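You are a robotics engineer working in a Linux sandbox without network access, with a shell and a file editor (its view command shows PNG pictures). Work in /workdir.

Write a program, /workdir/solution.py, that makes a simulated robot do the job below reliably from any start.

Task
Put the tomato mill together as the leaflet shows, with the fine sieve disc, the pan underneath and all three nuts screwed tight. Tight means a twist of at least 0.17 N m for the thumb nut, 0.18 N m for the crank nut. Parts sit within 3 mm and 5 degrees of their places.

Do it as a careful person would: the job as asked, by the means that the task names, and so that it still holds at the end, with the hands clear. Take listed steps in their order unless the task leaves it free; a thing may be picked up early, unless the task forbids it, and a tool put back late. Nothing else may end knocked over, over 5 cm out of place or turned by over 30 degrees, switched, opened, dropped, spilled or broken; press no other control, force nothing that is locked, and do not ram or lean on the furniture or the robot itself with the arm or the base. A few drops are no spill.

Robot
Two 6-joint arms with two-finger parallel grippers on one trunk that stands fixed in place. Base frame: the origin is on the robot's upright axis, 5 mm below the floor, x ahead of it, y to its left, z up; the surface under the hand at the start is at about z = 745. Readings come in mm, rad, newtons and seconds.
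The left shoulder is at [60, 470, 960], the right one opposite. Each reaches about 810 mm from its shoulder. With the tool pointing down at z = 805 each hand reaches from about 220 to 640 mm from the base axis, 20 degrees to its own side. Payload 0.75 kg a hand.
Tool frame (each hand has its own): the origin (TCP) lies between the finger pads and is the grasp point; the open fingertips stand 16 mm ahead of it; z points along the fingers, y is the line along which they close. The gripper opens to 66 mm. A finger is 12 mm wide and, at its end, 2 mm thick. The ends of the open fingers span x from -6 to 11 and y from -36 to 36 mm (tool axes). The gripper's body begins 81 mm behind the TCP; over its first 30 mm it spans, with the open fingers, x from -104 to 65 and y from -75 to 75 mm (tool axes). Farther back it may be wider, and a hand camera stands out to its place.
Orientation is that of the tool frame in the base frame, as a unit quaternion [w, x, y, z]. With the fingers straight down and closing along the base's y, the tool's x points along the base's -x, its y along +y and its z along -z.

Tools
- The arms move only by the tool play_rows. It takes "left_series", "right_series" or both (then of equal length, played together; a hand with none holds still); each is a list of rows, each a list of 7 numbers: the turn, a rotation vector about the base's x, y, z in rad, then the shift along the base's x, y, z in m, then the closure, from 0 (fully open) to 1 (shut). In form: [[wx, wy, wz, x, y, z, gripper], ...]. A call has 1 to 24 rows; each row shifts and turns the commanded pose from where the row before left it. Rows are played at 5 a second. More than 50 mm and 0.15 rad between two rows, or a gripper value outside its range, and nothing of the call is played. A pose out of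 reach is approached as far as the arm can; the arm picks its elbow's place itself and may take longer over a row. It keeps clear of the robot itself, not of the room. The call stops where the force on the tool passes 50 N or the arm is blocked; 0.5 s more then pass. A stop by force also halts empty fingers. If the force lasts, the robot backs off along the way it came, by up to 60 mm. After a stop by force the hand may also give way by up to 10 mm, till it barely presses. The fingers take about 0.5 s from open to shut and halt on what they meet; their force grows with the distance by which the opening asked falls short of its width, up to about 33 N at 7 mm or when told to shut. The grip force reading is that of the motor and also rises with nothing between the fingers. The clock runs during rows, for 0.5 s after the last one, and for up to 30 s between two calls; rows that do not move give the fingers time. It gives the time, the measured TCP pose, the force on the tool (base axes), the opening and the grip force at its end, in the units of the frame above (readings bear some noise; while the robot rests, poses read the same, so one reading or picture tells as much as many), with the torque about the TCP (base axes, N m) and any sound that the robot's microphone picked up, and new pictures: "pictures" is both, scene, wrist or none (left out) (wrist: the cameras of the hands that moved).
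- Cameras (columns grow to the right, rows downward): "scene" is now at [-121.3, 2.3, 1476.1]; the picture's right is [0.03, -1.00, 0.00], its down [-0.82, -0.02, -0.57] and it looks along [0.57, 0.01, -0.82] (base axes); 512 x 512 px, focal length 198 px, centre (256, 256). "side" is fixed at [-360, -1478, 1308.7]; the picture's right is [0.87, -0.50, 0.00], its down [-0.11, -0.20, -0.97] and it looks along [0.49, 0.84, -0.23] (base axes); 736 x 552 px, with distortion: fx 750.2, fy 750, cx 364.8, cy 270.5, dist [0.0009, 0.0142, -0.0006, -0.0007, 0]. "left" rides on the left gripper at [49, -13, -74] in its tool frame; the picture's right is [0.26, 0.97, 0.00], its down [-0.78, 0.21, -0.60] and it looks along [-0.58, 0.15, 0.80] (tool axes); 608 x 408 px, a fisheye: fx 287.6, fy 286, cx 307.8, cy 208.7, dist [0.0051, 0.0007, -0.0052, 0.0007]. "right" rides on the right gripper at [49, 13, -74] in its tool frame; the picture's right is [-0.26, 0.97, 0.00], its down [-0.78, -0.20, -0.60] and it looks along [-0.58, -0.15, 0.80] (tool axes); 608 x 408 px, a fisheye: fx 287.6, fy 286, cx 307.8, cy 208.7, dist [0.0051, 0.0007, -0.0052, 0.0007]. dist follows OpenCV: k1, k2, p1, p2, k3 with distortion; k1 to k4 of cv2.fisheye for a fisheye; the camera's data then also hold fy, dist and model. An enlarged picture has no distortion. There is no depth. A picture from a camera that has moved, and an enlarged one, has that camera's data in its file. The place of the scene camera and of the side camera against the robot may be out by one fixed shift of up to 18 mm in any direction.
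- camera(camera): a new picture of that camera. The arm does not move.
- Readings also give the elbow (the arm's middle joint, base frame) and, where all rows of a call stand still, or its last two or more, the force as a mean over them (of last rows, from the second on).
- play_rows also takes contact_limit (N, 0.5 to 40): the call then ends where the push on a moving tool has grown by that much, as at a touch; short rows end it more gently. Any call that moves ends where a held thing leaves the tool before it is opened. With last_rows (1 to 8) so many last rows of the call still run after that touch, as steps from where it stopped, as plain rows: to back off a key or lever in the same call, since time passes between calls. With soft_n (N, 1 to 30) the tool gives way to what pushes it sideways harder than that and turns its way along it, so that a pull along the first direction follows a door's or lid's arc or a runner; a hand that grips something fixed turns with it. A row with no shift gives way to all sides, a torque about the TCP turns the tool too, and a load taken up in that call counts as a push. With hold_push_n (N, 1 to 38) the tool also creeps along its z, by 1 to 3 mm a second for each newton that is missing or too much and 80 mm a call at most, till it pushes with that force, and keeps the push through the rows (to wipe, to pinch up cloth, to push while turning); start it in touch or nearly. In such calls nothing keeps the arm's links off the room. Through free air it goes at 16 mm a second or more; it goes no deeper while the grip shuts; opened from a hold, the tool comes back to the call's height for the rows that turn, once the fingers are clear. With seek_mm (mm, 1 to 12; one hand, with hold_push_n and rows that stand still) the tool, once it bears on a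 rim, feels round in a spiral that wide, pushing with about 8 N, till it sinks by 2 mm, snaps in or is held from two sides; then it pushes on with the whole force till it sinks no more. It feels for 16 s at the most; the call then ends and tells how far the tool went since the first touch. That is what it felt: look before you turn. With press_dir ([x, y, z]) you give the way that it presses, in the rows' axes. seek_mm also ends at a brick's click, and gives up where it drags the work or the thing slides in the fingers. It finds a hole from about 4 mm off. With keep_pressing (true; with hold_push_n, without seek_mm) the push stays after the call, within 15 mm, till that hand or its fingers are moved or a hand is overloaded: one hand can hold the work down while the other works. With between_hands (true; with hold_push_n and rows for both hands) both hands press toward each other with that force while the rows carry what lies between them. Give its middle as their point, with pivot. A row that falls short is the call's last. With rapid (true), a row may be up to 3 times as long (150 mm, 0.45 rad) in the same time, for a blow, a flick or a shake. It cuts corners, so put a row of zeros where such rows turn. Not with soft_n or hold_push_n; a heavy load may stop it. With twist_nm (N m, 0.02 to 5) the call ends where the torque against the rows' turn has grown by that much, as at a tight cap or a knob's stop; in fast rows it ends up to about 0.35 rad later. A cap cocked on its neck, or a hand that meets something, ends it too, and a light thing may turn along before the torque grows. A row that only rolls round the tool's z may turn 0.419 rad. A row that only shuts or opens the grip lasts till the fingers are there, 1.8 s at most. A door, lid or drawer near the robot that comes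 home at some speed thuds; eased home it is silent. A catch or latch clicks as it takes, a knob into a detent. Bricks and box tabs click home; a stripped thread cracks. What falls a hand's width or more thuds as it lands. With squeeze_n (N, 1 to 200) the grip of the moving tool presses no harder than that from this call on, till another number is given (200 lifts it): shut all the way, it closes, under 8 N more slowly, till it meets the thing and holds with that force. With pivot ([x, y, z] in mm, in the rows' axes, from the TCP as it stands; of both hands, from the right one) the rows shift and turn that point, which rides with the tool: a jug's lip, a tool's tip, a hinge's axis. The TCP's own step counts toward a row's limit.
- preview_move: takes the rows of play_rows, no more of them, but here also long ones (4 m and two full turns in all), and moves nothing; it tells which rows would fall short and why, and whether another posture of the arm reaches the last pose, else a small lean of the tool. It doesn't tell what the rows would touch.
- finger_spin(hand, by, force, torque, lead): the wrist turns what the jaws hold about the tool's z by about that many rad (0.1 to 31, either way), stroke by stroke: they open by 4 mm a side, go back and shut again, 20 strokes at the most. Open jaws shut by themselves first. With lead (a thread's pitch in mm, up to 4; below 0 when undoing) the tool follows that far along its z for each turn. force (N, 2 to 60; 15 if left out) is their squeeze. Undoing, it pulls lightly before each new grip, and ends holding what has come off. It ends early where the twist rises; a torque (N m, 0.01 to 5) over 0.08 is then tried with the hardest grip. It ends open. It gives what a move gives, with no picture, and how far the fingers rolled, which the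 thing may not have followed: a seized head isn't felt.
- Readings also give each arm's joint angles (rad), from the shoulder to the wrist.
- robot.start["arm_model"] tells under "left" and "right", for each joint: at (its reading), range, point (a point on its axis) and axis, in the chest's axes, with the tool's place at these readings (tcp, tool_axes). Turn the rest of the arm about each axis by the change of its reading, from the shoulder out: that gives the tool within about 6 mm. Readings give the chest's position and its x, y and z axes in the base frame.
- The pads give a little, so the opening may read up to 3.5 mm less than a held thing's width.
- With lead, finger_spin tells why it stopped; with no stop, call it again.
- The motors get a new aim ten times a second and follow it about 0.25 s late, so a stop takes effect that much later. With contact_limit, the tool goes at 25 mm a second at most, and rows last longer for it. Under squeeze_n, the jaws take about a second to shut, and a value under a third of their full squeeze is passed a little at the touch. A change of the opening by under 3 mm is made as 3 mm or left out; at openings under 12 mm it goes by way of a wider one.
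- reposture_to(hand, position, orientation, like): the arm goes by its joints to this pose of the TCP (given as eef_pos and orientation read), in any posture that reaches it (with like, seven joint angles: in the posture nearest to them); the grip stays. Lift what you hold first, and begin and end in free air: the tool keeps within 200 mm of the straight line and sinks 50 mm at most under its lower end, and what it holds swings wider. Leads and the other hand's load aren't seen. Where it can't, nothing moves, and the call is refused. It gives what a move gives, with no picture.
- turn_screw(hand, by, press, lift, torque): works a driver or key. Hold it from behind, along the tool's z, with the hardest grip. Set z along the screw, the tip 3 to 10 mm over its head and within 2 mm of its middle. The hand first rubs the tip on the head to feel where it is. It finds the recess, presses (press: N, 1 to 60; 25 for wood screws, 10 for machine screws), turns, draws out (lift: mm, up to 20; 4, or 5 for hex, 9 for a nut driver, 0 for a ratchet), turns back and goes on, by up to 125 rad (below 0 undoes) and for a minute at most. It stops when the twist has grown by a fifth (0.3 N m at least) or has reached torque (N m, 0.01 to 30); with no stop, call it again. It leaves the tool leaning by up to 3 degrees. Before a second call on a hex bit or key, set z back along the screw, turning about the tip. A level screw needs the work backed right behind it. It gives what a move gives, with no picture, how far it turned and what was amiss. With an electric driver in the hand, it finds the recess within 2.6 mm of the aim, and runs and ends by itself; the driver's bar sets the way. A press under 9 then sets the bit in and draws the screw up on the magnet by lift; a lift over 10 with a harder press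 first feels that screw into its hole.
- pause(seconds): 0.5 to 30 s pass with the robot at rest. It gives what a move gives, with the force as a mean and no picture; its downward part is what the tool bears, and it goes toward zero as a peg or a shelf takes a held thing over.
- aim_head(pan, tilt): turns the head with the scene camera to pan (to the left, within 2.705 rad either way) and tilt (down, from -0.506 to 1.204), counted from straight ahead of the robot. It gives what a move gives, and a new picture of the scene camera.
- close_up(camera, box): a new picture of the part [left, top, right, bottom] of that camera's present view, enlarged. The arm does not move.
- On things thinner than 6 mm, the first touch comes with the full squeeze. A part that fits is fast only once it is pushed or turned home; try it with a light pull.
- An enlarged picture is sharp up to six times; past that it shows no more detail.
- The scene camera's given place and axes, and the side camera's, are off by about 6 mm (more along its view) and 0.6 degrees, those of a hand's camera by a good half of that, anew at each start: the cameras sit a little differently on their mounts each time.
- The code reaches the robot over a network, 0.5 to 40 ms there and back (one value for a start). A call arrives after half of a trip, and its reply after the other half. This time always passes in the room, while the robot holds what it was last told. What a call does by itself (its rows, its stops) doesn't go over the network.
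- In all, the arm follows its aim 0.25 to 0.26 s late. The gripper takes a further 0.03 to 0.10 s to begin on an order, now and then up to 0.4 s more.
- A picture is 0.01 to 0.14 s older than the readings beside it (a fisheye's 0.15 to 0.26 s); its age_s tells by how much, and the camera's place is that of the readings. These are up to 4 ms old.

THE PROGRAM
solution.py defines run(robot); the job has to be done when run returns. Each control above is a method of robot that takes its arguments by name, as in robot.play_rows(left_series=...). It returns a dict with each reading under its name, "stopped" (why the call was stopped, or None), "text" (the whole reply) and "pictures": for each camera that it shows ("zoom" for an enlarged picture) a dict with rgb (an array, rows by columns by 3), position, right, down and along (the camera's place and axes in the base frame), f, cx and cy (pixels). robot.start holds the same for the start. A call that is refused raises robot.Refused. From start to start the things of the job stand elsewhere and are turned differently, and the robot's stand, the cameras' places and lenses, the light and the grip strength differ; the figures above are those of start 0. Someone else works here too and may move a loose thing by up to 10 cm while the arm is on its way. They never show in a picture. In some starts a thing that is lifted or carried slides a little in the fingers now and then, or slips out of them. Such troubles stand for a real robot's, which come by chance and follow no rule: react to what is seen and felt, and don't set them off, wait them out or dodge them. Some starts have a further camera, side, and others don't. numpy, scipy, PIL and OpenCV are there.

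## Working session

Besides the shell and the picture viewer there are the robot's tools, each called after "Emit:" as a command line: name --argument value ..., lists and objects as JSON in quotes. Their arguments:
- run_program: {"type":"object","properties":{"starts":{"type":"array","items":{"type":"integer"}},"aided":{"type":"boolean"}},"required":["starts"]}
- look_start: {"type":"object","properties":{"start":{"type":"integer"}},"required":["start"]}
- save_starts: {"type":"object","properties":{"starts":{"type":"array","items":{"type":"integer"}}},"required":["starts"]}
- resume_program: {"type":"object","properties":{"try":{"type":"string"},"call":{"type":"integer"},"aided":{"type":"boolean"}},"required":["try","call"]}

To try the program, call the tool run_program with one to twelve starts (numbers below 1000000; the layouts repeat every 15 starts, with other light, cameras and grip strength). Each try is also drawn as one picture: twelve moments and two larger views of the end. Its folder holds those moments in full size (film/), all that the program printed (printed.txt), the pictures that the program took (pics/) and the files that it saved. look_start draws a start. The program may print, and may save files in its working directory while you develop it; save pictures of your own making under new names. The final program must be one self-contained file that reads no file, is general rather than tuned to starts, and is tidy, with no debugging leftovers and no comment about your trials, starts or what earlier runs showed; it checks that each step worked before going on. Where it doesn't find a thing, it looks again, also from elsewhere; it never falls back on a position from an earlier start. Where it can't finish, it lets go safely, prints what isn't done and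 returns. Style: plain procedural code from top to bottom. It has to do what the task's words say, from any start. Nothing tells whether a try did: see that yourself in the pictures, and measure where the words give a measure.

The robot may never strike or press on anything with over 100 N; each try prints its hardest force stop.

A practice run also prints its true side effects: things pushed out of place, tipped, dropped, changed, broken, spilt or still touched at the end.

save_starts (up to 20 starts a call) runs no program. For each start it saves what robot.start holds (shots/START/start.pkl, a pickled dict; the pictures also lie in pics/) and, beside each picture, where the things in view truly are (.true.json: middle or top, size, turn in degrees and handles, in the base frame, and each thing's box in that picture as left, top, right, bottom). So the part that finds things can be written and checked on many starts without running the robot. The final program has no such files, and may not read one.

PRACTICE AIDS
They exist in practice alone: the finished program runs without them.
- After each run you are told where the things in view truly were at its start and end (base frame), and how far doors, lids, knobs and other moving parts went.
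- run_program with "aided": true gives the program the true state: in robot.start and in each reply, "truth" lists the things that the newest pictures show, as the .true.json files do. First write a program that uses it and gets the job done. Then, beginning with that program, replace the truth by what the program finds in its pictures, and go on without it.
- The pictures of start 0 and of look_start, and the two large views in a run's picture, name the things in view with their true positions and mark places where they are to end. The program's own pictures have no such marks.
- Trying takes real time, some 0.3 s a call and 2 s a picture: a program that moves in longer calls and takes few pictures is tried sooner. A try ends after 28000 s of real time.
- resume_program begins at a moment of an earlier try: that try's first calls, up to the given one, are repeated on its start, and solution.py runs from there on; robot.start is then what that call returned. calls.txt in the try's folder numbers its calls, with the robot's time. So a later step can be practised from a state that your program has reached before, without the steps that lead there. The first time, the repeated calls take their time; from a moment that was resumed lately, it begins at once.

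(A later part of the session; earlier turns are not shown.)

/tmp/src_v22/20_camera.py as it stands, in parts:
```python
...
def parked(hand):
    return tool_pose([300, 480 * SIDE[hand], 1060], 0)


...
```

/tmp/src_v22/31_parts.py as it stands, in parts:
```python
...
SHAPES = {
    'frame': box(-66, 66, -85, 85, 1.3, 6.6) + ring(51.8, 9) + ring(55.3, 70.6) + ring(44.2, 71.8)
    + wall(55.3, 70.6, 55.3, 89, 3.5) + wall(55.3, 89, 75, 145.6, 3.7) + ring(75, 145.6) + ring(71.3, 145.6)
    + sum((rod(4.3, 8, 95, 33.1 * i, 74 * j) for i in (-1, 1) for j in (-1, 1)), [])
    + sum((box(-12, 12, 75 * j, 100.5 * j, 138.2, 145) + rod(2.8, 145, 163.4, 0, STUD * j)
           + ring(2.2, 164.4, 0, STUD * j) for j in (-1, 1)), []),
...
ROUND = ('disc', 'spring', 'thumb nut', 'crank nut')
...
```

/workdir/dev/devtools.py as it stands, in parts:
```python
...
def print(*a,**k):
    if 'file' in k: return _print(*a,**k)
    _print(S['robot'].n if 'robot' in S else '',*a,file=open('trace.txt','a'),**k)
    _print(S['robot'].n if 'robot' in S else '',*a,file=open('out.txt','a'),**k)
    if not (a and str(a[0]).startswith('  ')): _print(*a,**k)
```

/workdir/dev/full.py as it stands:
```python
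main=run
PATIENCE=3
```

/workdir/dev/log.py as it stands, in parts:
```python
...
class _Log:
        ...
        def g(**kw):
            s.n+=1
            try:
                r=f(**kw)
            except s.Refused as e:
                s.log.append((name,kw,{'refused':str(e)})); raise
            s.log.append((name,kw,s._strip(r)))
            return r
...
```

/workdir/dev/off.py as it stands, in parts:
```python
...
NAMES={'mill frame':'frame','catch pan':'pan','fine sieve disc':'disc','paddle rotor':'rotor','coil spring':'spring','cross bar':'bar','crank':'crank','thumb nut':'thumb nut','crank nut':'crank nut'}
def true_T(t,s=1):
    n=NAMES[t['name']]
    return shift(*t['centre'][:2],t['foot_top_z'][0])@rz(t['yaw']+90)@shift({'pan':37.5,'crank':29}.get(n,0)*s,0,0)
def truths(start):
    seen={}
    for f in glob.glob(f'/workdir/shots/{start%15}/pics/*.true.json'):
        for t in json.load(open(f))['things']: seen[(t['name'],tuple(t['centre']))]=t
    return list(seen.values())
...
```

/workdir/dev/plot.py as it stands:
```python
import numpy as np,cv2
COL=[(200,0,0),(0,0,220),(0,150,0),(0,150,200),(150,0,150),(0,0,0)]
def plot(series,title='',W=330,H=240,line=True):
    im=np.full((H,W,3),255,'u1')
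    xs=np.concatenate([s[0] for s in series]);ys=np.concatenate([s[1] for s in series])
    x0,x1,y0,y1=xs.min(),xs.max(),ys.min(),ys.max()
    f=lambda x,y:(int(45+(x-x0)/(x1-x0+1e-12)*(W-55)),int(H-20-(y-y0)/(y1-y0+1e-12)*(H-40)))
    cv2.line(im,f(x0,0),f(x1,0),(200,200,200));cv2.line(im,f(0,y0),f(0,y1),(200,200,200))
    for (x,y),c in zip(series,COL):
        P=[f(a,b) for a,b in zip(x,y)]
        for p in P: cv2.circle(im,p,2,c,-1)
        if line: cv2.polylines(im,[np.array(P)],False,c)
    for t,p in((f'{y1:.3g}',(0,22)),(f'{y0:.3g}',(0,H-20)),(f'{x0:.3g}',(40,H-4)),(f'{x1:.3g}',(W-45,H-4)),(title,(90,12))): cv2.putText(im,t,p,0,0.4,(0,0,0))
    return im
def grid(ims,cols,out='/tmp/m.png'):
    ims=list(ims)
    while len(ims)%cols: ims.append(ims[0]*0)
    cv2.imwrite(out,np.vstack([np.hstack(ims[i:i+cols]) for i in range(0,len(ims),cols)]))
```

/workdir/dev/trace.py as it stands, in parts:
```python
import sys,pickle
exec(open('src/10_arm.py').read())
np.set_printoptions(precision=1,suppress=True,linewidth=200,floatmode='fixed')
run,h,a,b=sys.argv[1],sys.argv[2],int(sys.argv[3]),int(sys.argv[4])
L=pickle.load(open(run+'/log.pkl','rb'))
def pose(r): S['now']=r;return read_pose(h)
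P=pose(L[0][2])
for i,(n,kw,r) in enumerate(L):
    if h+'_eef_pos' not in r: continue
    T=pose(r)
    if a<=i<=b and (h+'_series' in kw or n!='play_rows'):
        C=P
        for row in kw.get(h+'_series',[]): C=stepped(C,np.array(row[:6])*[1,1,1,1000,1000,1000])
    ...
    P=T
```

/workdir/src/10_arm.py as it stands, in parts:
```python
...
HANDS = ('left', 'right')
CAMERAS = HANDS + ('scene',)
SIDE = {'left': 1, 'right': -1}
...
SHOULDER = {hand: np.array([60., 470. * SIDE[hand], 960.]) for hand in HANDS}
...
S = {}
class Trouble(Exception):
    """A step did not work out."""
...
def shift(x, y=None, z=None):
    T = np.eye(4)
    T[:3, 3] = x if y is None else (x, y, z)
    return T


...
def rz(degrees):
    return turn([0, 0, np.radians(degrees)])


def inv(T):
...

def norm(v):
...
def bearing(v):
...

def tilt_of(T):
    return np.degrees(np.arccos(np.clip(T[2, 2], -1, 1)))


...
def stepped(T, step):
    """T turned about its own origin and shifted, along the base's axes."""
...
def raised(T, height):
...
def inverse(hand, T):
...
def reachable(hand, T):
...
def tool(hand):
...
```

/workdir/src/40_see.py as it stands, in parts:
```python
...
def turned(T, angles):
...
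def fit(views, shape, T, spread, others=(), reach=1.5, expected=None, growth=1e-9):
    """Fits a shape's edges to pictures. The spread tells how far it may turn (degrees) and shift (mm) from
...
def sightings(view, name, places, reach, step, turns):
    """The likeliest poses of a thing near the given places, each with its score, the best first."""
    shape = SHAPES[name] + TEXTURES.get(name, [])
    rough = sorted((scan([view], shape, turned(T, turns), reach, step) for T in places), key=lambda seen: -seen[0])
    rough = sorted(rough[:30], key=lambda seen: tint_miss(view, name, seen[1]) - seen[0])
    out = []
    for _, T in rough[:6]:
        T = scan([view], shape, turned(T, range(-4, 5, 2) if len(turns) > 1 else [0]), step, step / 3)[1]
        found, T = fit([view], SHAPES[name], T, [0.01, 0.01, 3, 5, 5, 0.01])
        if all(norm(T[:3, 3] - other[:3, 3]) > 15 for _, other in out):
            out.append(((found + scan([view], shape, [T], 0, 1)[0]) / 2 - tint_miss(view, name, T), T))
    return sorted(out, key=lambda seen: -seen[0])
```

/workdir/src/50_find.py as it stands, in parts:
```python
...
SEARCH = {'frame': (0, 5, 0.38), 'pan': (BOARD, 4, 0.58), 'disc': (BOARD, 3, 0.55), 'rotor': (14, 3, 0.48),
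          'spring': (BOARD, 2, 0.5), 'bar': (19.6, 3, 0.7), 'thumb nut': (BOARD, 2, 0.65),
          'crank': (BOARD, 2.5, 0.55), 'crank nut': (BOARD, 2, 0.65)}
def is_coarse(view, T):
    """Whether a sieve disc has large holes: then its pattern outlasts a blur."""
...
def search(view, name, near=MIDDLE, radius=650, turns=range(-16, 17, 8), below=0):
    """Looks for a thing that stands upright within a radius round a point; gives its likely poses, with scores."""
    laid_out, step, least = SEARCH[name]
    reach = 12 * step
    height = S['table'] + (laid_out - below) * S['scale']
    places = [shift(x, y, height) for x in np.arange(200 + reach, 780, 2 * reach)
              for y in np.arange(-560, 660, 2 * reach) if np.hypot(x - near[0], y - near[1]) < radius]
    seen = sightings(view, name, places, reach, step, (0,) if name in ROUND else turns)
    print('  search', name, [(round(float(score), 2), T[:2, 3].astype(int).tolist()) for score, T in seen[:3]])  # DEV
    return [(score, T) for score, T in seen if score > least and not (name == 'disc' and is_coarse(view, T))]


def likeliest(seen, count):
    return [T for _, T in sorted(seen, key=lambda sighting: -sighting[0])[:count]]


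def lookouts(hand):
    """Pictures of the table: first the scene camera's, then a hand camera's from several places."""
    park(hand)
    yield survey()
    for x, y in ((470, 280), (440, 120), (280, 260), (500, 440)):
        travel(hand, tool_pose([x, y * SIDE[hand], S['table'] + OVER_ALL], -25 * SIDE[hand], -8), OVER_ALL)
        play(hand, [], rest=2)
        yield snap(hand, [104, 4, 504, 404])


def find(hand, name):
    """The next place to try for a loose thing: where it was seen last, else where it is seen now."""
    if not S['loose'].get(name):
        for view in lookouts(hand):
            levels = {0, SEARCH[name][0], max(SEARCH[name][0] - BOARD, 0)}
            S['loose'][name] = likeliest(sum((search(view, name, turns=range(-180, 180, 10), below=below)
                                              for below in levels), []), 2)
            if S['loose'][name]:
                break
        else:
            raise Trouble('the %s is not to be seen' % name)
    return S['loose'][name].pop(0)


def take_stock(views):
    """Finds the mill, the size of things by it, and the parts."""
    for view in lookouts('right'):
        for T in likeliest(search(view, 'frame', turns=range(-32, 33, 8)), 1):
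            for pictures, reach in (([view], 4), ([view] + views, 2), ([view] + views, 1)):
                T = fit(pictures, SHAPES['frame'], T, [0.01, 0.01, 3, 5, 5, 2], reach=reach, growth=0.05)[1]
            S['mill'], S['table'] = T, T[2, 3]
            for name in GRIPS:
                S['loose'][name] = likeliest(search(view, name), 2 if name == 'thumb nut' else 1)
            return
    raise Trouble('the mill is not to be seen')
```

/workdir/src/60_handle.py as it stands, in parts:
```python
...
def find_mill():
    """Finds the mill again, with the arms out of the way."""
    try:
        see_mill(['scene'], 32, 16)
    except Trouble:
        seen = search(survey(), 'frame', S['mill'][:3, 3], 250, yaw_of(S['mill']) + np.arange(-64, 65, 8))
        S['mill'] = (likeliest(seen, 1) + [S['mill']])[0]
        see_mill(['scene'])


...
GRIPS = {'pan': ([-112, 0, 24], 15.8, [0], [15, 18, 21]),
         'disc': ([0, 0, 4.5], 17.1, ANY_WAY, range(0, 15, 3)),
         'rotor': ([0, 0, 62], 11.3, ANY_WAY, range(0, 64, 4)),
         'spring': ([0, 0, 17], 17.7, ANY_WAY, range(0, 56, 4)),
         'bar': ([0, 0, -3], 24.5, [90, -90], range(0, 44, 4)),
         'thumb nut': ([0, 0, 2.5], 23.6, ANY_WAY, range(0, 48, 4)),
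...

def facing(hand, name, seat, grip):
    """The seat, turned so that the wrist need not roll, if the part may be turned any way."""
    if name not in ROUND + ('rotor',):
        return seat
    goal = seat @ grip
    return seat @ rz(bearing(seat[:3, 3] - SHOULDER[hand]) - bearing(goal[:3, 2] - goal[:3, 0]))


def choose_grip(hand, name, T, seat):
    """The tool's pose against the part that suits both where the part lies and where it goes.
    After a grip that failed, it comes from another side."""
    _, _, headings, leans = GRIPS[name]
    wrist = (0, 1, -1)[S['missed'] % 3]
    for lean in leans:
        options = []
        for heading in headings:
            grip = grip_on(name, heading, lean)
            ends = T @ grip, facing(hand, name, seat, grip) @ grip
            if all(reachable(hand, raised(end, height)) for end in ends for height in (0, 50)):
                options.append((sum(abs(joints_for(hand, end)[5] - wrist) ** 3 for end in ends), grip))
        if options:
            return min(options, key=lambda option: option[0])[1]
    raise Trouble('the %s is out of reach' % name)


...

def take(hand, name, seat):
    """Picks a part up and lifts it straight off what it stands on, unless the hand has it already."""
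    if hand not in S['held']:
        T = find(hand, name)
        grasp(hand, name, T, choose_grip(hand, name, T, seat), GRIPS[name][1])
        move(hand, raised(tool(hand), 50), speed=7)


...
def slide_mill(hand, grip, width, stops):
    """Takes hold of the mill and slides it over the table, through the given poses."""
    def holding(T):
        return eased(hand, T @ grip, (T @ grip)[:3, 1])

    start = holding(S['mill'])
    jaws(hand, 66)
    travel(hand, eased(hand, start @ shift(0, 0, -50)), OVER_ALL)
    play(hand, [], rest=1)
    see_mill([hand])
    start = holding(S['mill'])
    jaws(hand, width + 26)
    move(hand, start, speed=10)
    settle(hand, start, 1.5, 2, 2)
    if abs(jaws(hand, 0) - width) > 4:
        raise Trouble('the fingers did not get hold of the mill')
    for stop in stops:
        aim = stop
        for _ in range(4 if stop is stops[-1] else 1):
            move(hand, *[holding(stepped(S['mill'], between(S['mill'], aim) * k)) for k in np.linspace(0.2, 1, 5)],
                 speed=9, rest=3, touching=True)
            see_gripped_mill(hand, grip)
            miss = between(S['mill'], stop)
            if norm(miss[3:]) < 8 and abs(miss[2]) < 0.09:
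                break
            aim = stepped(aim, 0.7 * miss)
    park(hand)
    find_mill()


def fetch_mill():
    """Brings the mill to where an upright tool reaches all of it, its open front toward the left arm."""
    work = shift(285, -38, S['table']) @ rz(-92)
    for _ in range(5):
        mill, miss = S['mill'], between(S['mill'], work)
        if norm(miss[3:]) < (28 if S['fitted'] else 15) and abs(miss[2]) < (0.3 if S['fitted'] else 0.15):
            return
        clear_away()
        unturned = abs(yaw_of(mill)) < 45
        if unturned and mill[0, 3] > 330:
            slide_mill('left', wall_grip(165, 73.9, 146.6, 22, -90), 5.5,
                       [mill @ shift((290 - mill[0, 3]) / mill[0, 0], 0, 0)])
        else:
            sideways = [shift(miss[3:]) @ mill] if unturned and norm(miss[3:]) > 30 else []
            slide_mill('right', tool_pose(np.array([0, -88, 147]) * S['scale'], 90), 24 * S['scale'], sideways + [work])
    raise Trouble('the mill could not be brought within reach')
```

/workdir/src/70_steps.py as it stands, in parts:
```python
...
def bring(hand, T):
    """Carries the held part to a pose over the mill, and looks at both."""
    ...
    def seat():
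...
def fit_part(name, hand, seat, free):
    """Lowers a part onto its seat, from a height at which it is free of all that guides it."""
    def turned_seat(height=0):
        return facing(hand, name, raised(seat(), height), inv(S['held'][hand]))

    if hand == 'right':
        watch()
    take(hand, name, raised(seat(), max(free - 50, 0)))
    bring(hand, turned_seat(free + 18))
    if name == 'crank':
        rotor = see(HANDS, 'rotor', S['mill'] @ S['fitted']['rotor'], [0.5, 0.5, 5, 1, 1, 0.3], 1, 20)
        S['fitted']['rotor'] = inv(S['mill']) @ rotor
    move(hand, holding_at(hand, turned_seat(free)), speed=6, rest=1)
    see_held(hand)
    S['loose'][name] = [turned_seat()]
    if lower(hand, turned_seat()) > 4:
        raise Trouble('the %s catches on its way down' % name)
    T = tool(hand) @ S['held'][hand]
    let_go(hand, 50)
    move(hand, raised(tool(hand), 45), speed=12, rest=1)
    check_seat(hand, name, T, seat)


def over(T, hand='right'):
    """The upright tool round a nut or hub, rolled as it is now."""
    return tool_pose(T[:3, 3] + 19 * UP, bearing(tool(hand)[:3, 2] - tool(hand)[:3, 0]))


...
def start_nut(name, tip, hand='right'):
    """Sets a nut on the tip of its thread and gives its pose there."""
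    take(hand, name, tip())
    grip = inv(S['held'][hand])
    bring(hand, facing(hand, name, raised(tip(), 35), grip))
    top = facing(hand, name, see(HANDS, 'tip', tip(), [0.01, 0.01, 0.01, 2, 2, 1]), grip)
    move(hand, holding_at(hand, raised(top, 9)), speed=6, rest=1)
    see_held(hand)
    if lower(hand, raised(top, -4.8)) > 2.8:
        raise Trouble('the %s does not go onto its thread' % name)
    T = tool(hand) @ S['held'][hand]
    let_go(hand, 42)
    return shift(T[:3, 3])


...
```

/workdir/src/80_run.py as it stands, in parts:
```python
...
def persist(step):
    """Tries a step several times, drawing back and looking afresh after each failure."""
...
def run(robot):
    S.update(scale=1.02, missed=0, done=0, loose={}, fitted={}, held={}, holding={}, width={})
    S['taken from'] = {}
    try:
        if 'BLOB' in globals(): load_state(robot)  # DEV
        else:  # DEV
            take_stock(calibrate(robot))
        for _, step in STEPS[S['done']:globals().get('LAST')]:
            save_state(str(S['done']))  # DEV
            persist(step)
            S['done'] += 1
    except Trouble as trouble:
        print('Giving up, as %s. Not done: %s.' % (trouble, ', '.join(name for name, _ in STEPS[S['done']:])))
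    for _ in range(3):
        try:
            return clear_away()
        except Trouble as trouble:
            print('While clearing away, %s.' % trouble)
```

```bash
cd /workdir && cat > dev/ed.py <<'P'
def sub(f,a,b):
    f='/workdir/src/'+f;s=open(f).read();assert a in s,(f,a);open(f,'w').write(s.replace(a,b,1))
def block(f,start,end,new):
    f='/workdir/src/'+f;s=open(f).read();i=s.index(start);j=s.index(end,i) if end else len(s);open(f,'w').write(s[:i]+new+s[j:])
P
python3 - <<'P'
exec(open('dev/ed.py').read())
sub('40_see.py','rough[:30]','rough[:80]')
block('50_find.py','def find(',None,'''def find(hand, name):
    """The next place to try for a loose thing: where it was seen last, else where it is seen now.
    Places that were tried before count for less."""
    tried = S['tried'].setdefault(name, [])
    if not S['loose'].get(name):
        for view in lookouts(hand):
            seen = [(score - 0.1 * sum(norm((T - other)[:3, 3]) < 15 for other in tried[1:]), T)
                    for below in {0, SEARCH[name][0]}
                    for score, T in search(view, name, [480, 250 * SIDE[hand]], 400, range(-180, 180, 10), below)]
            S['loose'][name] = likeliest(name, seen, 2)
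            if S['loose'][name]:
                break
        else:
            tried.clear()
            raise Trouble('the %s is not to be seen' % name)
    tried.append(S['loose'][name].pop(0))
    return tried[-1]


def take_stock(views):
    """Finds the mill, the size of things by it, and the parts."""
    for view in lookouts('right'):
        for T in likeliest('frame', search(view, 'frame', turns=range(-32, 33, 8)), 1):
            for pictures, reach in (([view], 4), ([view] + views, 2), ([view] + views, 1)):
                T = fit(pictures, SHAPES['frame'], T, [0.01, 0.01, 3, 5, 5, 2], reach=reach, growth=0.05)[1]
            S['mill'], S['table'] = T, T[2, 3]
            for name in ('pan', 'disc', 'bar'):
                S['loose'][name] = likeliest(name, search(view, name), 1)
            for bar in S['loose']['bar']:
                for name in ('rotor', 'spring', 'thumb nut', 'crank', 'crank nut'):
                    S['loose'][name] = likeliest(name, search(view, name, bar[:3, 3], 190), 1 + (name == 'thumb nut'))
            return
    raise Trouble('the mill is not to be seen')


''')
block('50_find.py','def likeliest','def lookouts','''def likeliest(name, seen, count):
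    return [T for score, T in sorted(seen, key=lambda sighting: -sighting[0])[:count] if score > SEARCH[name][2]]


''')
sub('50_find.py','laid_out, step, least =','laid_out, step, _ =')
sub('50_find.py',"if score > least and not (name == 'disc' and is_coarse(view, T))]","if not (name == 'disc' and is_coarse(view, T))]")
sub('60_handle.py','likeliest(seen, 1)',"likeliest('frame', seen, 1)")
P
dev/build.sh dev/full.py
```

```text
(no output)
```

Emit:
run_program --starts '[2,4,7]' --aided true

```text
start 2: the program crashed; ended at 180 s after 94 calls; force stops 0; side effects: none; picture: runs/024_start2/film.png
truly, at the start (base frame, mm): mill frame middle [585.0, 72.0, 816.0], turned -92.0 degrees; catch pan middle [546.0, 431.0, 766.0], turned -86.0 degrees; fine sieve disc middle [469.0, 276.0, 753.0], turned -86.0 degrees; paddle rotor middle [627.0, -131.0, 798.0], turned -81.0 degrees; coil spring middle [672.0, -258.0, 760.0], turned -81.0 degrees; cross bar middle [538.0, -198.0, 757.0], turned -81.0 degrees; crank middle [619.0, -228.0, 763.0], turned -81.0 degrees; thumb nut middle [466.0, -138.0, 750.0], turned -81.0 degrees; thumb nut middle [476.0, -204.0, 750.0], turned -81.0 degrees; crank nut middle [488.0, -274.0, 752.0], turned -81.0 degrees; crank board middle [571.0, -193.0, 747.0], turned -81.0 degrees; pan board middle [535.0, 355.0, 739.0], turned -86.0 degrees; coarse sieve disc middle [613.0, 285.0, 755.0], turned -86.0 degrees; checked towel middle [558.0, -524.0, 756.0], its own corners [[529.0, -518.0, 735.0], [648.0, -462.0, 735.0], [664.0, -551.0, 735.0], [421.0, -633.0, 735.0]], 23% lying open
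truly, at the end (base frame, mm): mill frame middle [285.0, -36.0, 816.0], turned 180.0 degrees; catch pan middle [546.0, 431.0, 766.0], turned -86.0 degrees; fine sieve disc middle [469.0, 276.0, 753.0], turned -86.0 degrees; paddle rotor middle [627.0, -131.0, 798.0], turned -81.0 degrees; coil spring middle [672.0, -258.0, 760.0], turned -81.0 degrees; cross bar middle [538.0, -198.0, 757.0], turned -81.0 degrees; crank middle [619.0, -228.0, 763.0], turned -81.0 degrees; thumb nut middle [466.0, -138.0, 750.0], turned -81.0 degrees; thumb nut middle [476.0, -204.0, 750.0], turned -81.0 degrees; crank nut middle [488.0, -274.0, 752.0], turned -81.0 degrees; checked towel middle [558.0, -524.0, 756.0], its own corners [[529.0, -518.0, 735.0], [648.0, -462.0, 735.0], [664.0, -551.0, 735.0], [421.0, -633.0, 735.0]], 23% lying open; pan board middle [535.0, 355.0, 739.0], turned -86.0 degrees
calib 125 [0.057 0.154] 734.0753670606109
real 201 cpu 52
Traceback (most recent call last):
  File "solution.py", line 1502, in run
    main(R)
    ~~~~^^^
  File "solution.py", line 1427, in run
    persist(step)
    ~~~~~~~^^^^^^
  File "solution.py", line 1410, in persist
    return step()
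  File "solution.py", line 1198, in fit_pan
    T = find(hand, 'pan')
  File "solution.py", line 827, in find
    tried = S['tried'].setdefault(name, [])
            ~^^^^^^^^^
KeyError: 'tried'

start 4: the program crashed; ended at 226 s after 118 calls; force stops 0; side effects: none; picture: runs/024_start4/film.png
truly, at the start (base frame, mm): mill frame middle [618.0, 81.0, 823.0], turned -104.0 degrees; catch pan middle [629.0, 423.0, 772.0], turned -96.0 degrees; fine sieve disc middle [538.0, 290.0, 759.0], turned -96.0 degrees; paddle rotor middle [613.0, -138.0, 804.0], turned -91.0 degrees; coil spring middle [634.0, -271.0, 766.0], turned -91.0 degrees; cross bar middle [512.0, -189.0, 763.0], turned -91.0 degrees; crank middle [587.0, -233.0, 769.0], turned -91.0 degrees; thumb nut middle [452.0, -117.0, 756.0], turned -91.0 degrees; thumb nut middle [451.0, -183.0, 756.0], turned -91.0 degrees; crank nut middle [449.0, -254.0, 758.0], turned -91.0 degrees; crank board middle [545.0, -189.0, 753.0], turned -91.0 degrees; checked towel middle [484.0, -517.0, 762.0], its own corners [[457.0, -506.0, 741.0], [583.0, -471.0, 741.0], [584.0, -562.0, 741.0], [331.0, -602.0, 741.0]], 23% lying open
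truly, at the end (base frame, mm): mill frame middle [282.0, -34.0, 823.0], turned 180.0 degrees; catch pan middle [629.0, 423.0, 772.0], turned -96.0 degrees; fine sieve disc middle [538.0, 290.0, 759.0], turned -96.0 degrees; paddle rotor middle [613.0, -138.0, 804.0], turned -91.0 degrees; coil spring middle [634.0, -271.0, 766.0], turned -91.0 degrees; cross bar middle [512.0, -189.0, 763.0], turned -91.0 degrees; crank middle [587.0, -233.0, 769.0], turned -91.0 degrees; thumb nut middle [452.0, -117.0, 756.0], turned -91.0 degrees; thumb nut middle [451.0, -183.0, 756.0], turned -91.0 degrees; crank nut middle [449.0, -254.0, 758.0], turned -91.0 degrees; checked towel middle [484.0, -517.0, 762.0], its own corners [[457.0, -506.0, 741.0], [583.0, -471.0, 741.0], [584.0, -562.0, 741.0], [331.0, -602.0, 741.0]], 23% lying open
calib 134 [-0.377 -0.068] 739.8287994635473
Trying again, as the right arm stopped: stopped in row 17 (right hand): the held thing left the tool; the commanded pose is now the measured one.
real 255 cpu 59
Traceback (most recent call last):
  File "solution.py", line 1502, in run
    main(R)
    ~~~~^^^
  File "solution.py", line 1427, in run
    persist(step)
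    ~~~~~~~^^^^^^
  File "solution.py", line 1410, in persist
    return step()
  File "solution.py", line 1198, in fit_pan
    T = find(hand, 'pan')
  File "solution.py", line 827, in find
    tried = S['tried'].setdefault(name, [])
            ~^^^^^^^^^
KeyError: 'tried'

start 7: the program crashed; ended at 215 s after 115 calls; force stops 0; side effects: none; picture: runs/024_start7/film.png
truly, at the start (base frame, mm): mill frame middle [491.0, 132.0, 821.0], turned -80.0 degrees; catch pan middle [461.0, 503.0, 770.0], turned -77.0 degrees; fine sieve disc middle [414.0, 330.0, 757.0], turned -77.0 degrees; paddle rotor middle [634.0, -29.0, 802.0], turned -77.0 degrees; coil spring middle [686.0, -153.0, 765.0], turned -77.0 degrees; cross bar middle [548.0, -102.0, 761.0], turned -77.0 degrees; crank middle [631.0, -127.0, 767.0], turned -77.0 degrees; thumb nut middle [473.0, -46.0, 755.0], turned -77.0 degrees; thumb nut middle [487.0, -111.0, 755.0], turned -77.0 degrees; crank nut middle [503.0, -180.0, 756.0], turned -77.0 degrees; pan board middle [465.0, 423.0, 743.0], turned -77.0 degrees; coarse sieve disc middle [552.0, 361.0, 759.0], turned -77.0 degrees
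truly, at the end (base frame, mm): mill frame middle [284.0, -30.0, 821.0], turned -179.0 degrees; catch pan middle [461.0, 503.0, 770.0], turned -77.0 degrees; fine sieve disc middle [414.0, 330.0, 757.0], turned -77.0 degrees; paddle rotor middle [634.0, -29.0, 802.0], turned -77.0 degrees; coil spring middle [686.0, -153.0, 765.0], turned -77.0 degrees; cross bar middle [548.0, -102.0, 761.0], turned -77.0 degrees; crank middle [631.0, -127.0, 767.0], turned -77.0 degrees; thumb nut middle [473.0, -46.0, 755.0], turned -77.0 degrees; thumb nut middle [487.0, -111.0, 755.0], turned -77.0 degrees; crank nut middle [503.0, -180.0, 756.0], turned -77.0 degrees; pan board middle [465.0, 423.0, 743.0], turned -77.0 degrees; coarse sieve disc middle [552.0, 361.0, 759.0], turned -77.0 degrees; checked towel middle [626.0, -442.0, 761.0], its own corners [[597.0, -441.0, 740.0], [705.0, -367.0, 740.0], [735.0, -453.0, 740.0], [509.0, -572.0, 740.0]], 23% lying open
calib 129 [-0.165  0.085] 739.1233673415655
Trying again, as the right arm stopped: stopped in row 14 (right hand): the held thing left the tool; the commanded pose is now the measured one.
real 241 cpu 57
Traceback (most recent call last):
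  File "solution.py", line 1502, in run
    main(R)
    ~~~~^^^
  File "solution.py", line 1427, in run
    persist(step)
    ~~~~~~~^^^^^^
  File "solution.py", line 1410, in persist
    return step()
  File "solution.py", line 1198, in fit_pan
    T = find(hand, 'pan')
  File "solution.py", line 827, in find
    tried = S['tried'].setdefault(name, [])
            ~^^^^^^^^^
KeyError: 'tried'
```

```bash
cd /workdir && sed -i "s/loose={}, fitted={}/loose={}, tried={}, fitted={}/" src/80_run.py && for r in 2 4 7; do grep -v search runs/024_start$r/out.txt | cut -c1-90; done; python3 dev/trace.py runs/024_start4 right 80 90 | cut -c1-170;  python3 dev/trace.py runs/024_start7 right 80 90 | cut -c1-170
```

```text
51 calib 125 [0.057 0.154] 734.0753670606109
62   see frame [32] 0.82 [584.6 70.2 735.1 yaw -1.7 tilt -0.0 0.0]
73   see frame [33] 0.86 [293.0 85.5 735.1 yaw -5.9 tilt -0.0 0.0]
78   see frame [34] 0.76 [292.6 84.4 735.0 yaw -5.8 tilt -0.1 0.1]
85   see frame [35] 0.67 [279.9 -34.8 735.0 yaw -5.4 tilt -0.0 0.0]
88   see frame [36] 0.54 [286.0 -38.2 735.0 yaw -90.2 tilt 0.0 -0.0]
94   see frame [37] 0.7 [285.3 -37.3 735.1 yaw -90.1 tilt 0.0 0.0]
94 real 201 cpu 52
51 calib 134 [-0.377 -0.068] 739.8287994635473
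63   see frame [32] 0.7 [618.5 83.3 739.7 yaw -14.5 tilt 0.1 -0.1]
75   see frame [33] 0.82 [299.4 181.2 739.5 yaw -2.4 tilt -0.0 0.0]
80   see frame [34] 0.73 [298.6 181.1 739.8 yaw -2.4 tilt -0.0 0.0]
88   see frame [35] 0.71 [274.0 -26.2 739.4 yaw -0.3 tilt -0.0 0.0]
91   see frame [36] 0.41 [272.2 6.6 739.4 yaw -66.5 tilt 0.0 -0.0]
92 Trying again, as the right arm stopped: stopped in row 17 (right hand): the held thing 
98   see frame [37] 0.71 [292.8 -6.8 739.5 yaw -67.3 tilt -0.0 -0.0]
103   see frame [38] 0.73 [292.1 -7.0 739.8 yaw -67.4 tilt 0.0 0.0]
108   see frame [39] 0.66 [285.8 -17.4 739.4 yaw -78.7 tilt 0.0 0.0]
110   see frame [40] 0.61 [281.8 -24.9 739.4 yaw -86.2 tilt 0.0 0.0]
112   see frame [41] 0.71 [282.8 -31.3 739.4 yaw -90.1 tilt 0.0 -0.0]
118   see frame [42] 0.7 [283.1 -31.0 739.5 yaw -90.1 tilt -0.0 0.0]
118 real 255 cpu 59
51 calib 129 [-0.165  0.085] 739.1233673415655
62   see frame [32] 0.83 [490.8 128.7 739.2 yaw 10.2 tilt 0.1 0.0]
74   see frame [33] 0.82 [302.0 104.4 739.2 yaw 15.5 tilt -0.0 0.0]
79   see frame [34] 0.75 [302.0 103.7 739.3 yaw 15.4 tilt -0.0 0.1]
85   see frame [35] 0.75 [286.7 -29.1 739.2 yaw 11.4 tilt 0.0 0.0]
88   see frame [36] 0.38 [276.8 0.8 739.2 yaw -70.4 tilt 0.0 0.0]
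90   see frame [37] 0.35 [288.7 -18.6 739.2 yaw -83.8 tilt 0.0 -0.0]
91 Trying again, as the right arm stopped: stopped in row 14 (right hand): the held thing 
97   see frame [38] 0.75 [293.4 -27.3 739.2 yaw -74.9 tilt 0.0 0.0]
102   see frame [39] 0.73 [293.0 -28.2 739.5 yaw -75.0 tilt 0.0 0.1]
107   see frame [40] 0.74 [289.7 -29.7 739.2 yaw -84.8 tilt 0.0 0.0]
109   see frame [41] 0.73 [284.9 -32.8 739.2 yaw -88.7 tilt 0.0 0.0]
115   see frame [42] 0.72 [285.0 -32.0 739.3 yaw -88.6 tilt 0.0 0.0]
115 real 241 cpu 57
81 2 dc [0 0 0 0 0 0] dq [  0  -3  22   0 -19   0] [293.9  87.7 931.0] F [5.8, 15.5, 4.6] 0.0 50.0 
82 5 dc [  5  91 -14   2 -50  10] dq [  3  75  -2   4 -52   3] [294.1  94.9 887.2] F [-8.7, -21.4, -1.5] -0.04 50.0 
83 1 dc [ 1  0 -3 -5 10  4] dq [ 0  5 -8 -2  6  8] [294.5  94.7 886.8] F [4.7, 9.9, 2.4] 0.05 50.0 
84 1 dc [ 1  0 -6 -1 10 -3] dq [  2   8 -27  -4  30   0] [293.3  93.5 890.0] F [-7.9, -20.4, -2.2] 0.02 50.0 
85 2 dc [0 0 0 0 0 0] dq [  0 -12  23   0 -16  -1] [293.3  93.3 890.1] F [7.3, 17.7, 9.4] 0.0 24.5 
86 24 dc [-157 -708 1242  -46 -441 -155] dq [-129 -680 1240  -33 -445 -166] [ 272.2 -110.4  881.4] F [6.3, 16.5, -5.5] 0.07 22.3 
87 4 dc [-10 -21  35   0 -13 -10] dq [-13 -25  40  -2 -15 -12] [ 272.7 -121.1  881.2] F [7.0, 17.7, -5.9] 0.09 22.3 
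89 24 dc [ 254  127 -179   29   22 1744] dq [ 277  127 -210  -11   99 1706] [181.8 -37.2 882.7] F [-5.3, -10.3, -1.5] 0.69 25.1 
90 4 dc [  3  15 -24   2  10  66] dq [  4  17 -27   4   8  58] [181.1 -30.8 882.5] F [-6.0, -10.2, -0.7] 0.8 25.1 
80 2 dc [0 0 0 0 0 0] dq [ 2  5  0 -1  1  0] [326.6  15.9 931.8] F [-7.1, -11.8, -1.8] 0.0 50.0 
81 5 dc [  -3   19  137    0 -148    5] dq [   0   17  134   -2 -140    6] [326.4  14.7 882.3] F [-0.6, -1.1, 2.6] 0.02 50.0 
82 1 dc [ -1   0 -17   2  12  -4] dq [  0   2 -11   0   9   0] [326.5  15.4 884.4] F [-9.5, -16.5, -2.0] -0.01 50.0 
83 2 dc [0 0 0 0 0 0] dq [-1  1 -2  0  1 -1] [326.9  15.4 884.5] F [-7.9, -13.2, -0.6] -0.01 24.5 
84 23 dc [-123 -491  841   -3 -374 -122] dq [-115 -471  838    9 -379 -111] [ 305.4 -121.7  882.2] F [4.5, 10.5, -9.1] -0.16 25.0 
86 24 dc [ 291   51  -55   25  -27 2011] dq [ 310   47  -76   -2   36 1955] [192.1 -49.9 881.9] F [-5.1, -8.4, 0.3] 0.56 25.6 
87 5 dc [ 11  31 -52   3  20 154] dq [  9  32 -53   2  16 158] [191.5 -37.5 881.9] F [-4.8, -7.8, 0.4] 0.55 25.7 
89 14 dc [-27 -35  23   3 -14 238] dq [ -6  -7   7   4  -3 236] [193.2 -39.0 883.4] F [1.6, 16.9, -1.0] 0.59 25.4 
```

```bash
cd /workdir && python3 - <<'P'
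exec(open('dev/ed.py').read())
sub('60_handle.py','range(4 if stop is stops[-1] else 1)','range(2 if stop is stops[-1] else 1)')
sub('60_handle.py','[shift(miss[3:]) @ mill]','[shift(miss[3:] + [10, -10, 0]) @ mill]')
sub('60_handle.py','[0, -88, 147]','[0, -85, 147]')
P
cat > dev/dry.py <<'P'
# dry run: perfect robot, perfect vision; catches code errors and reach problems
import io,contextlib
exec(open('/workdir/dev/off.py').read())
def save_state(*a):pass
trace=truth=save_state
W=[0];EXT={}
class R:
    class Refused(Exception):pass
    def __init__(s): s.P={h:parked(h) for h in HANDS};s.g=dict.fromkeys(HANDS,66.);s.start=s.read();s.n=0
    def read(s,stopped=None):
        d={'stopped':stopped,'text':''}
        for h in HANDS:
            x,y,z,w=Rotation.from_matrix(s.P[h][:3,:3]).as_quat()
            d.update({h+'_eef_pos':s.P[h][:3,3],h+'_orientation':[w,x,y,z],h+'_finger_gap':s.g[h],h+'_ft_force':0,h+'_wrist_torque':[0,0,.4]})
        return d
    def play_rows(s,**k):
        s.n+=1
        for h in HANDS:
            for r in k.get(h+'_series',[]):
                assert len(k[h+'_series'])<=24
                if 'twist_nm' in k and k['twist_nm']<.2: return s.read('torque')
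                s.P[h]=stepped(s.P[h],np.array(r[:6])*[1,1,1,1e3,1e3,1e3]);q=inverse(h,s.P[h])
                if q[2]<.35 or abs(q[5])>3 or q[4]<.25 or q[4]>2.2 or abs(q[3])>2.4: EXT[(S['done'],h)]=q.round(2)
                if r[6]<1: s.g[h]=66*(1-r[6])
                elif 'squeeze_n' in k:
                    f=sys._getframe(4);n=f.f_code.co_name
                    s.g[h]=f.f_locals['width'] if n in('grasp','slide_mill') else 21
        return s.read()
def look(c,p,r): return {'id':0}
def scan(v,sh,poses,*a): return 1,poses[len(poses)//2]
def fit(v,sh,T,*a,**k): return .9,T
PATIENCE=0
for st in map(int,sys.argv[1:] or range(15)):
    def calibrate(robot):
        S.update(robot=robot,now=robot.start,closure=dict.fromkeys(HANDS,0.),base=dict.fromkeys(CAMERAS,np.eye(4)),offsets=dict.fromkeys(HANDS,np.zeros(6)),lag={h:np.zeros(6) for h in HANDS})
    def take_stock(v):
        for t in truths(st):
            if t['name'] in NAMES: S['loose'].setdefault(NAMES[t['name']],[]).append(true_T(t))
        S['mill']=S['loose']['frame'][0];S['table']=S['mill'][2,3]
    slack=lambda q:np.zeros((2,6))
    EXT.clear();r=R();b=io.StringIO()
    with contextlib.redirect_stdout(b): run(r)
    print(st,r.n,[l for l in b.getvalue().split('\n') if l[:3] in('Try','Whi')],EXT)
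P
python3 dev/dry.py
```

```text
0 114 ['Trying again, as the disc does not sit in its place.'] {}
1 114 ['Trying again, as the disc does not sit in its place.'] {}
2 115 ['Trying again, as the disc does not sit in its place.'] {}
3 114 ['Trying again, as the disc does not sit in its place.'] {}
4 115 ['Trying again, as the disc does not sit in its place.'] {}
5 112 ['Trying again, as the disc does not sit in its place.'] {}
6 114 ['Trying again, as the disc does not sit in its place.'] {}
7 114 ['Trying again, as the disc does not sit in its place.'] {}
8 114 ['Trying again, as the disc does not sit in its place.'] {}
9 116 ['Trying again, as the disc does not sit in its place.'] {}
10 114 ['Trying again, as the disc does not sit in its place.'] {}
11 114 ['Trying again, as the disc does not sit in its place.'] {}
12 115 ['Trying again, as the disc does not sit in its place.'] {}
13 114 ['Trying again, as the disc does not sit in its place.'] {}
14 116 ['Trying again, as the disc does not sit in its place.'] {}
```

```bash
cd /workdir && sed -i 's/^PATIENCE=0/PATIENCE=0\n_lower=lower\ndef lower(h,T): _lower(h,T);move(h,holding_at(h,T));return 0/' dev/dry.py && python3 dev/dry.py
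```

```text
0 533 [] {}
1 533 [] {}
2 533 [] {}
3 533 [] {}
4 534 [] {}
5 531 [] {}
6 532 [] {}
7 120 ['Trying again, as the rotor is out of reach.'] {}
8 533 [] {}
9 535 [] {}
10 533 [] {}
11 533 [] {}
12 534 [] {}
13 533 [] {}
14 535 [] {}
```

```bash
cd /workdir && python3 - <<'P'
exec(open('dev/ed.py').read())
block('60_handle.py','def facing(','def choose_grip','''def workable(hand, T):
    return reachable(hand, T) and reachable(hand, raised(T, 50))


def facing(hand, name, seat, grip):
    """The seat, turned to suit the arm if the part may be turned any way."""
    if name not in ROUND + ('rotor',):
        return seat
    straight = seat @ rz(bearing(seat[:3, 3] - SHOULDER[hand]) - heading_of(seat @ grip))
    return next((T for T in turned(straight, range(0, -50, -5)) if workable(hand, T @ grip)), straight)


''')
sub('60_handle.py',"if all(reachable(hand, raised(end, height)) for end in ends for height in (0, 50)):","if all(workable(hand, end) for end in ends) and reachable(hand, raised(ends[1], free)):")
sub('60_handle.py',"def choose_grip(hand, name, T, seat):","def choose_grip(hand, name, T, seat, free):")
sub('60_handle.py',"def take(hand, name, seat):","def take(hand, name, seat, free=0):")
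sub('60_handle.py',"choose_grip(hand, name, T, seat), GRIPS","choose_grip(hand, name, T, seat, free), GRIPS")
sub('10_arm.py',"def tilt_of(T):","def heading_of(T):\n    return bearing(T[:3, 2] - T[:3, 0])\n\n\ndef tilt_of(T):")
sub('70_steps.py',"bearing(tool(hand)[:3, 2] - tool(hand)[:3, 0])","heading_of(tool(hand))")
sub('70_steps.py',"return facing(hand, name, raised(seat(), height), inv(S['held'][hand]))","return raised(facing(hand, name, seat(), inv(S['held'][hand])), height)")
sub('70_steps.py',"take(hand, name, raised(seat(), max(free - 50, 0)))","take(hand, name, seat(), free)")
sub('70_steps.py',"bring(hand, facing(hand, name, raised(tip(), 35), grip))","bring(hand, raised(facing(hand, name, tip(), grip), 35))")
P
python3 dev/dry.py 2 6 7 && dev/build.sh dev/full.py
```

```text
2 533 [] {}
6 532 [] {}
7 533 [] {}
```

Emit:
run_program --starts '[0,2,4,7]' --aided true

```text
start 0: the program ran to its end; ended at 374 s after 229 calls; force stops 0; side effects: none; picture: runs/025_start0/film.png
truly, at the start (base frame, mm): mill frame middle [499.0, 21.0, 828.0], turned -89.0 degrees; catch pan middle [554.0, 367.0, 778.0], turned -89.0 degrees; fine sieve disc middle [475.0, 216.0, 765.0], turned -89.0 degrees; paddle rotor middle [616.0, -200.0, 809.0], turned -99.0 degrees; coil spring middle [619.0, -335.0, 771.0], turned -99.0 degrees; cross bar middle [510.0, -236.0, 768.0], turned -99.0 degrees; crank middle [578.0, -290.0, 774.0], turned -99.0 degrees; thumb nut middle [460.0, -156.0, 761.0], turned -99.0 degrees; thumb nut middle [449.0, -222.0, 761.0], turned -99.0 degrees; crank nut middle [438.0, -292.0, 763.0], turned -99.0 degrees; crank board middle [542.0, -241.0, 758.0], turned -99.0 degrees
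truly, at the end (base frame, mm): mill frame middle [286.0, -37.0, 828.0], turned 180.0 degrees; catch pan middle [272.0, 6.0, 778.0], turned -179.0 degrees; fine sieve disc middle [475.0, 216.0, 765.0], turned -89.0 degrees; paddle rotor middle [616.0, -200.0, 809.0], turned -99.0 degrees; coil spring middle [619.0, -335.0, 771.0], turned -99.0 degrees; cross bar middle [510.0, -236.0, 768.0], turned -99.0 degrees; crank middle [578.0, -290.0, 774.0], turned -99.0 degrees; thumb nut middle [460.0, -156.0, 761.0], turned -99.0 degrees; thumb nut middle [449.0, -222.0, 761.0], turned -99.0 degrees; crank nut middle [438.0, -292.0, 763.0], turned -99.0 degrees; checked towel middle [517.0, -588.0, 767.0], its own corners [[489.0, -580.0, 746.0], [610.0, -531.0, 746.0], [622.0, -621.0, 746.0], [375.0, -690.0, 746.0]], 23% lying open; pan board middle [541.0, 292.0, 750.0], turned -89.0 degrees
calib 142 [-0.319 -0.045] 743.9846508062058
Trying again, as the pan is not where it was expected.
Trying again, as the pan is not where it was expected.
Trying again, as the frame is not where it was expected.
Trying again, as the frame is not where it was expected.
Giving up, as a step failed again and again. Not done: pan, fine sieve disc, rotor, spring, cross bar, first thumb nut, second thumb nut, crank, knob to the front, crank nut.
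real 431 cpu 106

start 2: the program ran to its end; ended at 499 s after 361 calls; force stops 0; side effects: none; picture: runs/025_start2/film.png
truly, at the start (base frame, mm): mill frame middle [585.0, 72.0, 816.0], turned -92.0 degrees; catch pan middle [546.0, 431.0, 766.0], turned -86.0 degrees; fine sieve disc middle [469.0, 276.0, 753.0], turned -86.0 degrees; paddle rotor middle [627.0, -131.0, 798.0], turned -81.0 degrees; coil spring middle [672.0, -258.0, 760.0], turned -81.0 degrees; cross bar middle [538.0, -198.0, 757.0], turned -81.0 degrees; crank middle [619.0, -228.0, 763.0], turned -81.0 degrees; thumb nut middle [466.0, -138.0, 750.0], turned -81.0 degrees; thumb nut middle [476.0, -204.0, 750.0], turned -81.0 degrees; crank nut middle [488.0, -274.0, 752.0], turned -81.0 degrees; crank board middle [571.0, -193.0, 747.0], turned -81.0 degrees; pan board middle [535.0, 355.0, 739.0], turned -86.0 degrees; coarse sieve disc middle [613.0, 285.0, 755.0], turned -86.0 degrees; checked towel middle [558.0, -524.0, 756.0], its own corners [[529.0, -518.0, 735.0], [648.0, -462.0, 735.0], [664.0, -551.0, 735.0], [421.0, -633.0, 735.0]], 23% lying open
truly, at the end (base frame, mm): mill frame middle [285.0, -35.0, 816.0], turned 180.0 degrees; catch pan middle [285.0, 1.0, 765.0], turned 180.0 degrees; fine sieve disc middle [285.0, -35.0, 818.0], turned -134.0 degrees; paddle rotor middle [627.0, -131.0, 798.0], turned -81.0 degrees; coil spring middle [672.0, -258.0, 760.0], turned -81.0 degrees; cross bar middle [538.0, -198.0, 757.0], turned -81.0 degrees; crank middle [619.0, -228.0, 763.0], turned -81.0 degrees; thumb nut middle [466.0, -138.0, 750.0], turned -81.0 degrees; thumb nut middle [476.0, -204.0, 750.0], turned -81.0 degrees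; crank nut middle [488.0, -274.0, 752.0], turned -81.0 degrees; checked towel middle [558.0, -524.0, 756.0], its own corners [[529.0, -518.0, 735.0], [648.0, -462.0, 735.0], [664.0, -551.0, 735.0], [421.0, -633.0, 735.0]], 23% lying open; pan board middle [535.0, 356.0, 739.0], turned -86.0 degrees
calib 122 [0.32  0.055] 734.3069197011102
FITTED pan [-1.2 -4.5 9.8 yaw 0.5 tilt 0.1 -0.1] [ 4.5 -1.3 -1. ]
Trying again, as the pan does not sit in its place.
FITTED pan [0.4 0.1 9.7 yaw 0.2 tilt 0.1 -0.1] [-0.1  0.4 -1. ]
Trying again, as the frame is not where it was expected.
Trying again, as the frame is not where it was expected.
Trying again, as the frame is not where it was expected.
Trying again, as the frame is not where it was expected.
Giving up, as a step failed again and again. Not done: fine sieve disc, rotor, spring, cross bar, first thumb nut, second thumb nut, crank, knob to the front, crank nut.
real 547 cpu 66

start 4: the program ran to its end; ended at 593 s after 415 calls; force stops 0; side effects: none; picture: runs/025_start4/film.png
truly, at the start (base frame, mm): mill frame middle [618.0, 81.0, 823.0], turned -104.0 degrees; catch pan middle [629.0, 423.0, 772.0], turned -96.0 degrees; fine sieve disc middle [538.0, 290.0, 759.0], turned -96.0 degrees; paddle rotor middle [613.0, -138.0, 804.0], turned -91.0 degrees; coil spring middle [634.0, -271.0, 766.0], turned -91.0 degrees; cross bar middle [512.0, -189.0, 763.0], turned -91.0 degrees; crank middle [587.0, -233.0, 769.0], turned -91.0 degrees; thumb nut middle [452.0, -117.0, 756.0], turned -91.0 degrees; thumb nut middle [451.0, -183.0, 756.0], turned -91.0 degrees; crank nut middle [449.0, -254.0, 758.0], turned -91.0 degrees; crank board middle [545.0, -189.0, 753.0], turned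 -91.0 degrees; checked towel middle [484.0, -517.0, 762.0], its own corners [[457.0, -506.0, 741.0], [583.0, -471.0, 741.0], [584.0, -562.0, 741.0], [331.0, -602.0, 741.0]], 23% lying open
truly, at the end (base frame, mm): mill frame middle [282.0, -29.0, 823.0], turned -177.0 degrees; catch pan middle [279.0, 6.0, 771.0], turned -175.0 degrees; fine sieve disc middle [283.0, -30.0, 824.0], turned -141.0 degrees; paddle rotor middle [283.0, -29.0, 870.0], turned -57.0 degrees; coil spring middle [634.0, -271.0, 766.0], turned -91.0 degrees; cross bar middle [512.0, -189.0, 763.0], turned -91.0 degrees; crank middle [587.0, -233.0, 769.0], turned -91.0 degrees; thumb nut middle [451.0, -117.0, 756.0], turned -91.0 degrees; thumb nut middle [450.0, -183.0, 756.0], turned -91.0 degrees; crank nut middle [449.0, -254.0, 758.0], turned -91.0 degrees; checked towel middle [484.0, -517.0, 762.0], its own corners [[457.0, -506.0, 741.0], [583.0, -471.0, 741.0], [584.0, -562.0, 741.0], [331.0, -602.0, 741.0]], 23% lying open
calib 137 [-0.313 -0.1  ] 739.2790045085043
Trying again, as the left arm stopped: out of reach.
FITTED pan [1.5 0.1 9.5 yaw 1.5 tilt 0.1 -0.3] [-0.2  1.5 -0.8]
FITTED disc [1.0 0.4 75.9 yaw 40.8 tilt -0.2 -0.0] [-0.6  0.9 -0.6]
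FITTED rotor [0.7 1.3 79.1 yaw 120.3 tilt -0.4 -0.1] [-0.9 -0.4  0.3]
Trying again, as the spring is not where it was expected.
Trying again, as the spring is not where it was expected.
Trying again, as the spring is not where it was expected.
Trying again, as the spring is not where it was expected.
Giving up, as a step failed again and again. Not done: spring, cross bar, first thumb nut, second thumb nut, crank, knob to the front, crank nut.
real 605 cpu 104

start 7: the program ran to its end; ended at 287 s after 152 calls; force stops 0; side effects: none; picture: runs/025_start7/film.png
truly, at the start (base frame, mm): mill frame middle [491.0, 132.0, 821.0], turned -80.0 degrees; catch pan middle [461.0, 503.0, 770.0], turned -77.0 degrees; fine sieve disc middle [414.0, 330.0, 757.0], turned -77.0 degrees; paddle rotor middle [634.0, -29.0, 802.0], turned -77.0 degrees; coil spring middle [686.0, -153.0, 765.0], turned -77.0 degrees; cross bar middle [548.0, -102.0, 761.0], turned -77.0 degrees; crank middle [631.0, -127.0, 767.0], turned -77.0 degrees; thumb nut middle [473.0, -46.0, 755.0], turned -77.0 degrees; thumb nut middle [487.0, -111.0, 755.0], turned -77.0 degrees; crank nut middle [503.0, -180.0, 756.0], turned -77.0 degrees; pan board middle [465.0, 423.0, 743.0], turned -77.0 degrees; coarse sieve disc middle [552.0, 361.0, 759.0], turned -77.0 degrees
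truly, at the end (base frame, mm): mill frame middle [284.0, -27.0, 821.0], turned -179.0 degrees; catch pan middle [461.0, 503.0, 770.0], turned -77.0 degrees; fine sieve disc middle [414.0, 330.0, 757.0], turned -77.0 degrees; paddle rotor middle [634.0, -29.0, 802.0], turned -77.0 degrees; coil spring middle [686.0, -153.0, 765.0], turned -77.0 degrees; cross bar middle [548.0, -102.0, 761.0], turned -77.0 degrees; crank middle [631.0, -127.0, 767.0], turned -77.0 degrees; thumb nut middle [473.0, -46.0, 755.0], turned -77.0 degrees; thumb nut middle [487.0, -111.0, 755.0], turned -77.0 degrees; crank nut middle [503.0, -180.0, 756.0], turned -77.0 degrees; pan board middle [465.0, 423.0, 743.0], turned -77.0 degrees; coarse sieve disc middle [552.0, 361.0, 759.0], turned -77.0 degrees; checked towel middle [626.0, -442.0, 761.0], its own corners [[597.0, -441.0, 740.0], [705.0, -367.0, 740.0], [735.0, -453.0, 740.0], [509.0, -572.0, 740.0]], 23% lying open
calib 129 [-0.218  0.096] 738.997002020721
Trying again, as the pan is not where it was expected.
Trying again, as the pan is not where it was expected.
Trying again, as the pan is not where it was expected.
Trying again, as the pan is not where it was expected.
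Giving up, as a step failed again and again. Not done: pan, fine sieve disc, rotor, spring, cross bar, first thumb nut, second thumb nut, crank, knob to the front, crank nut.
real 352 cpu 103
```

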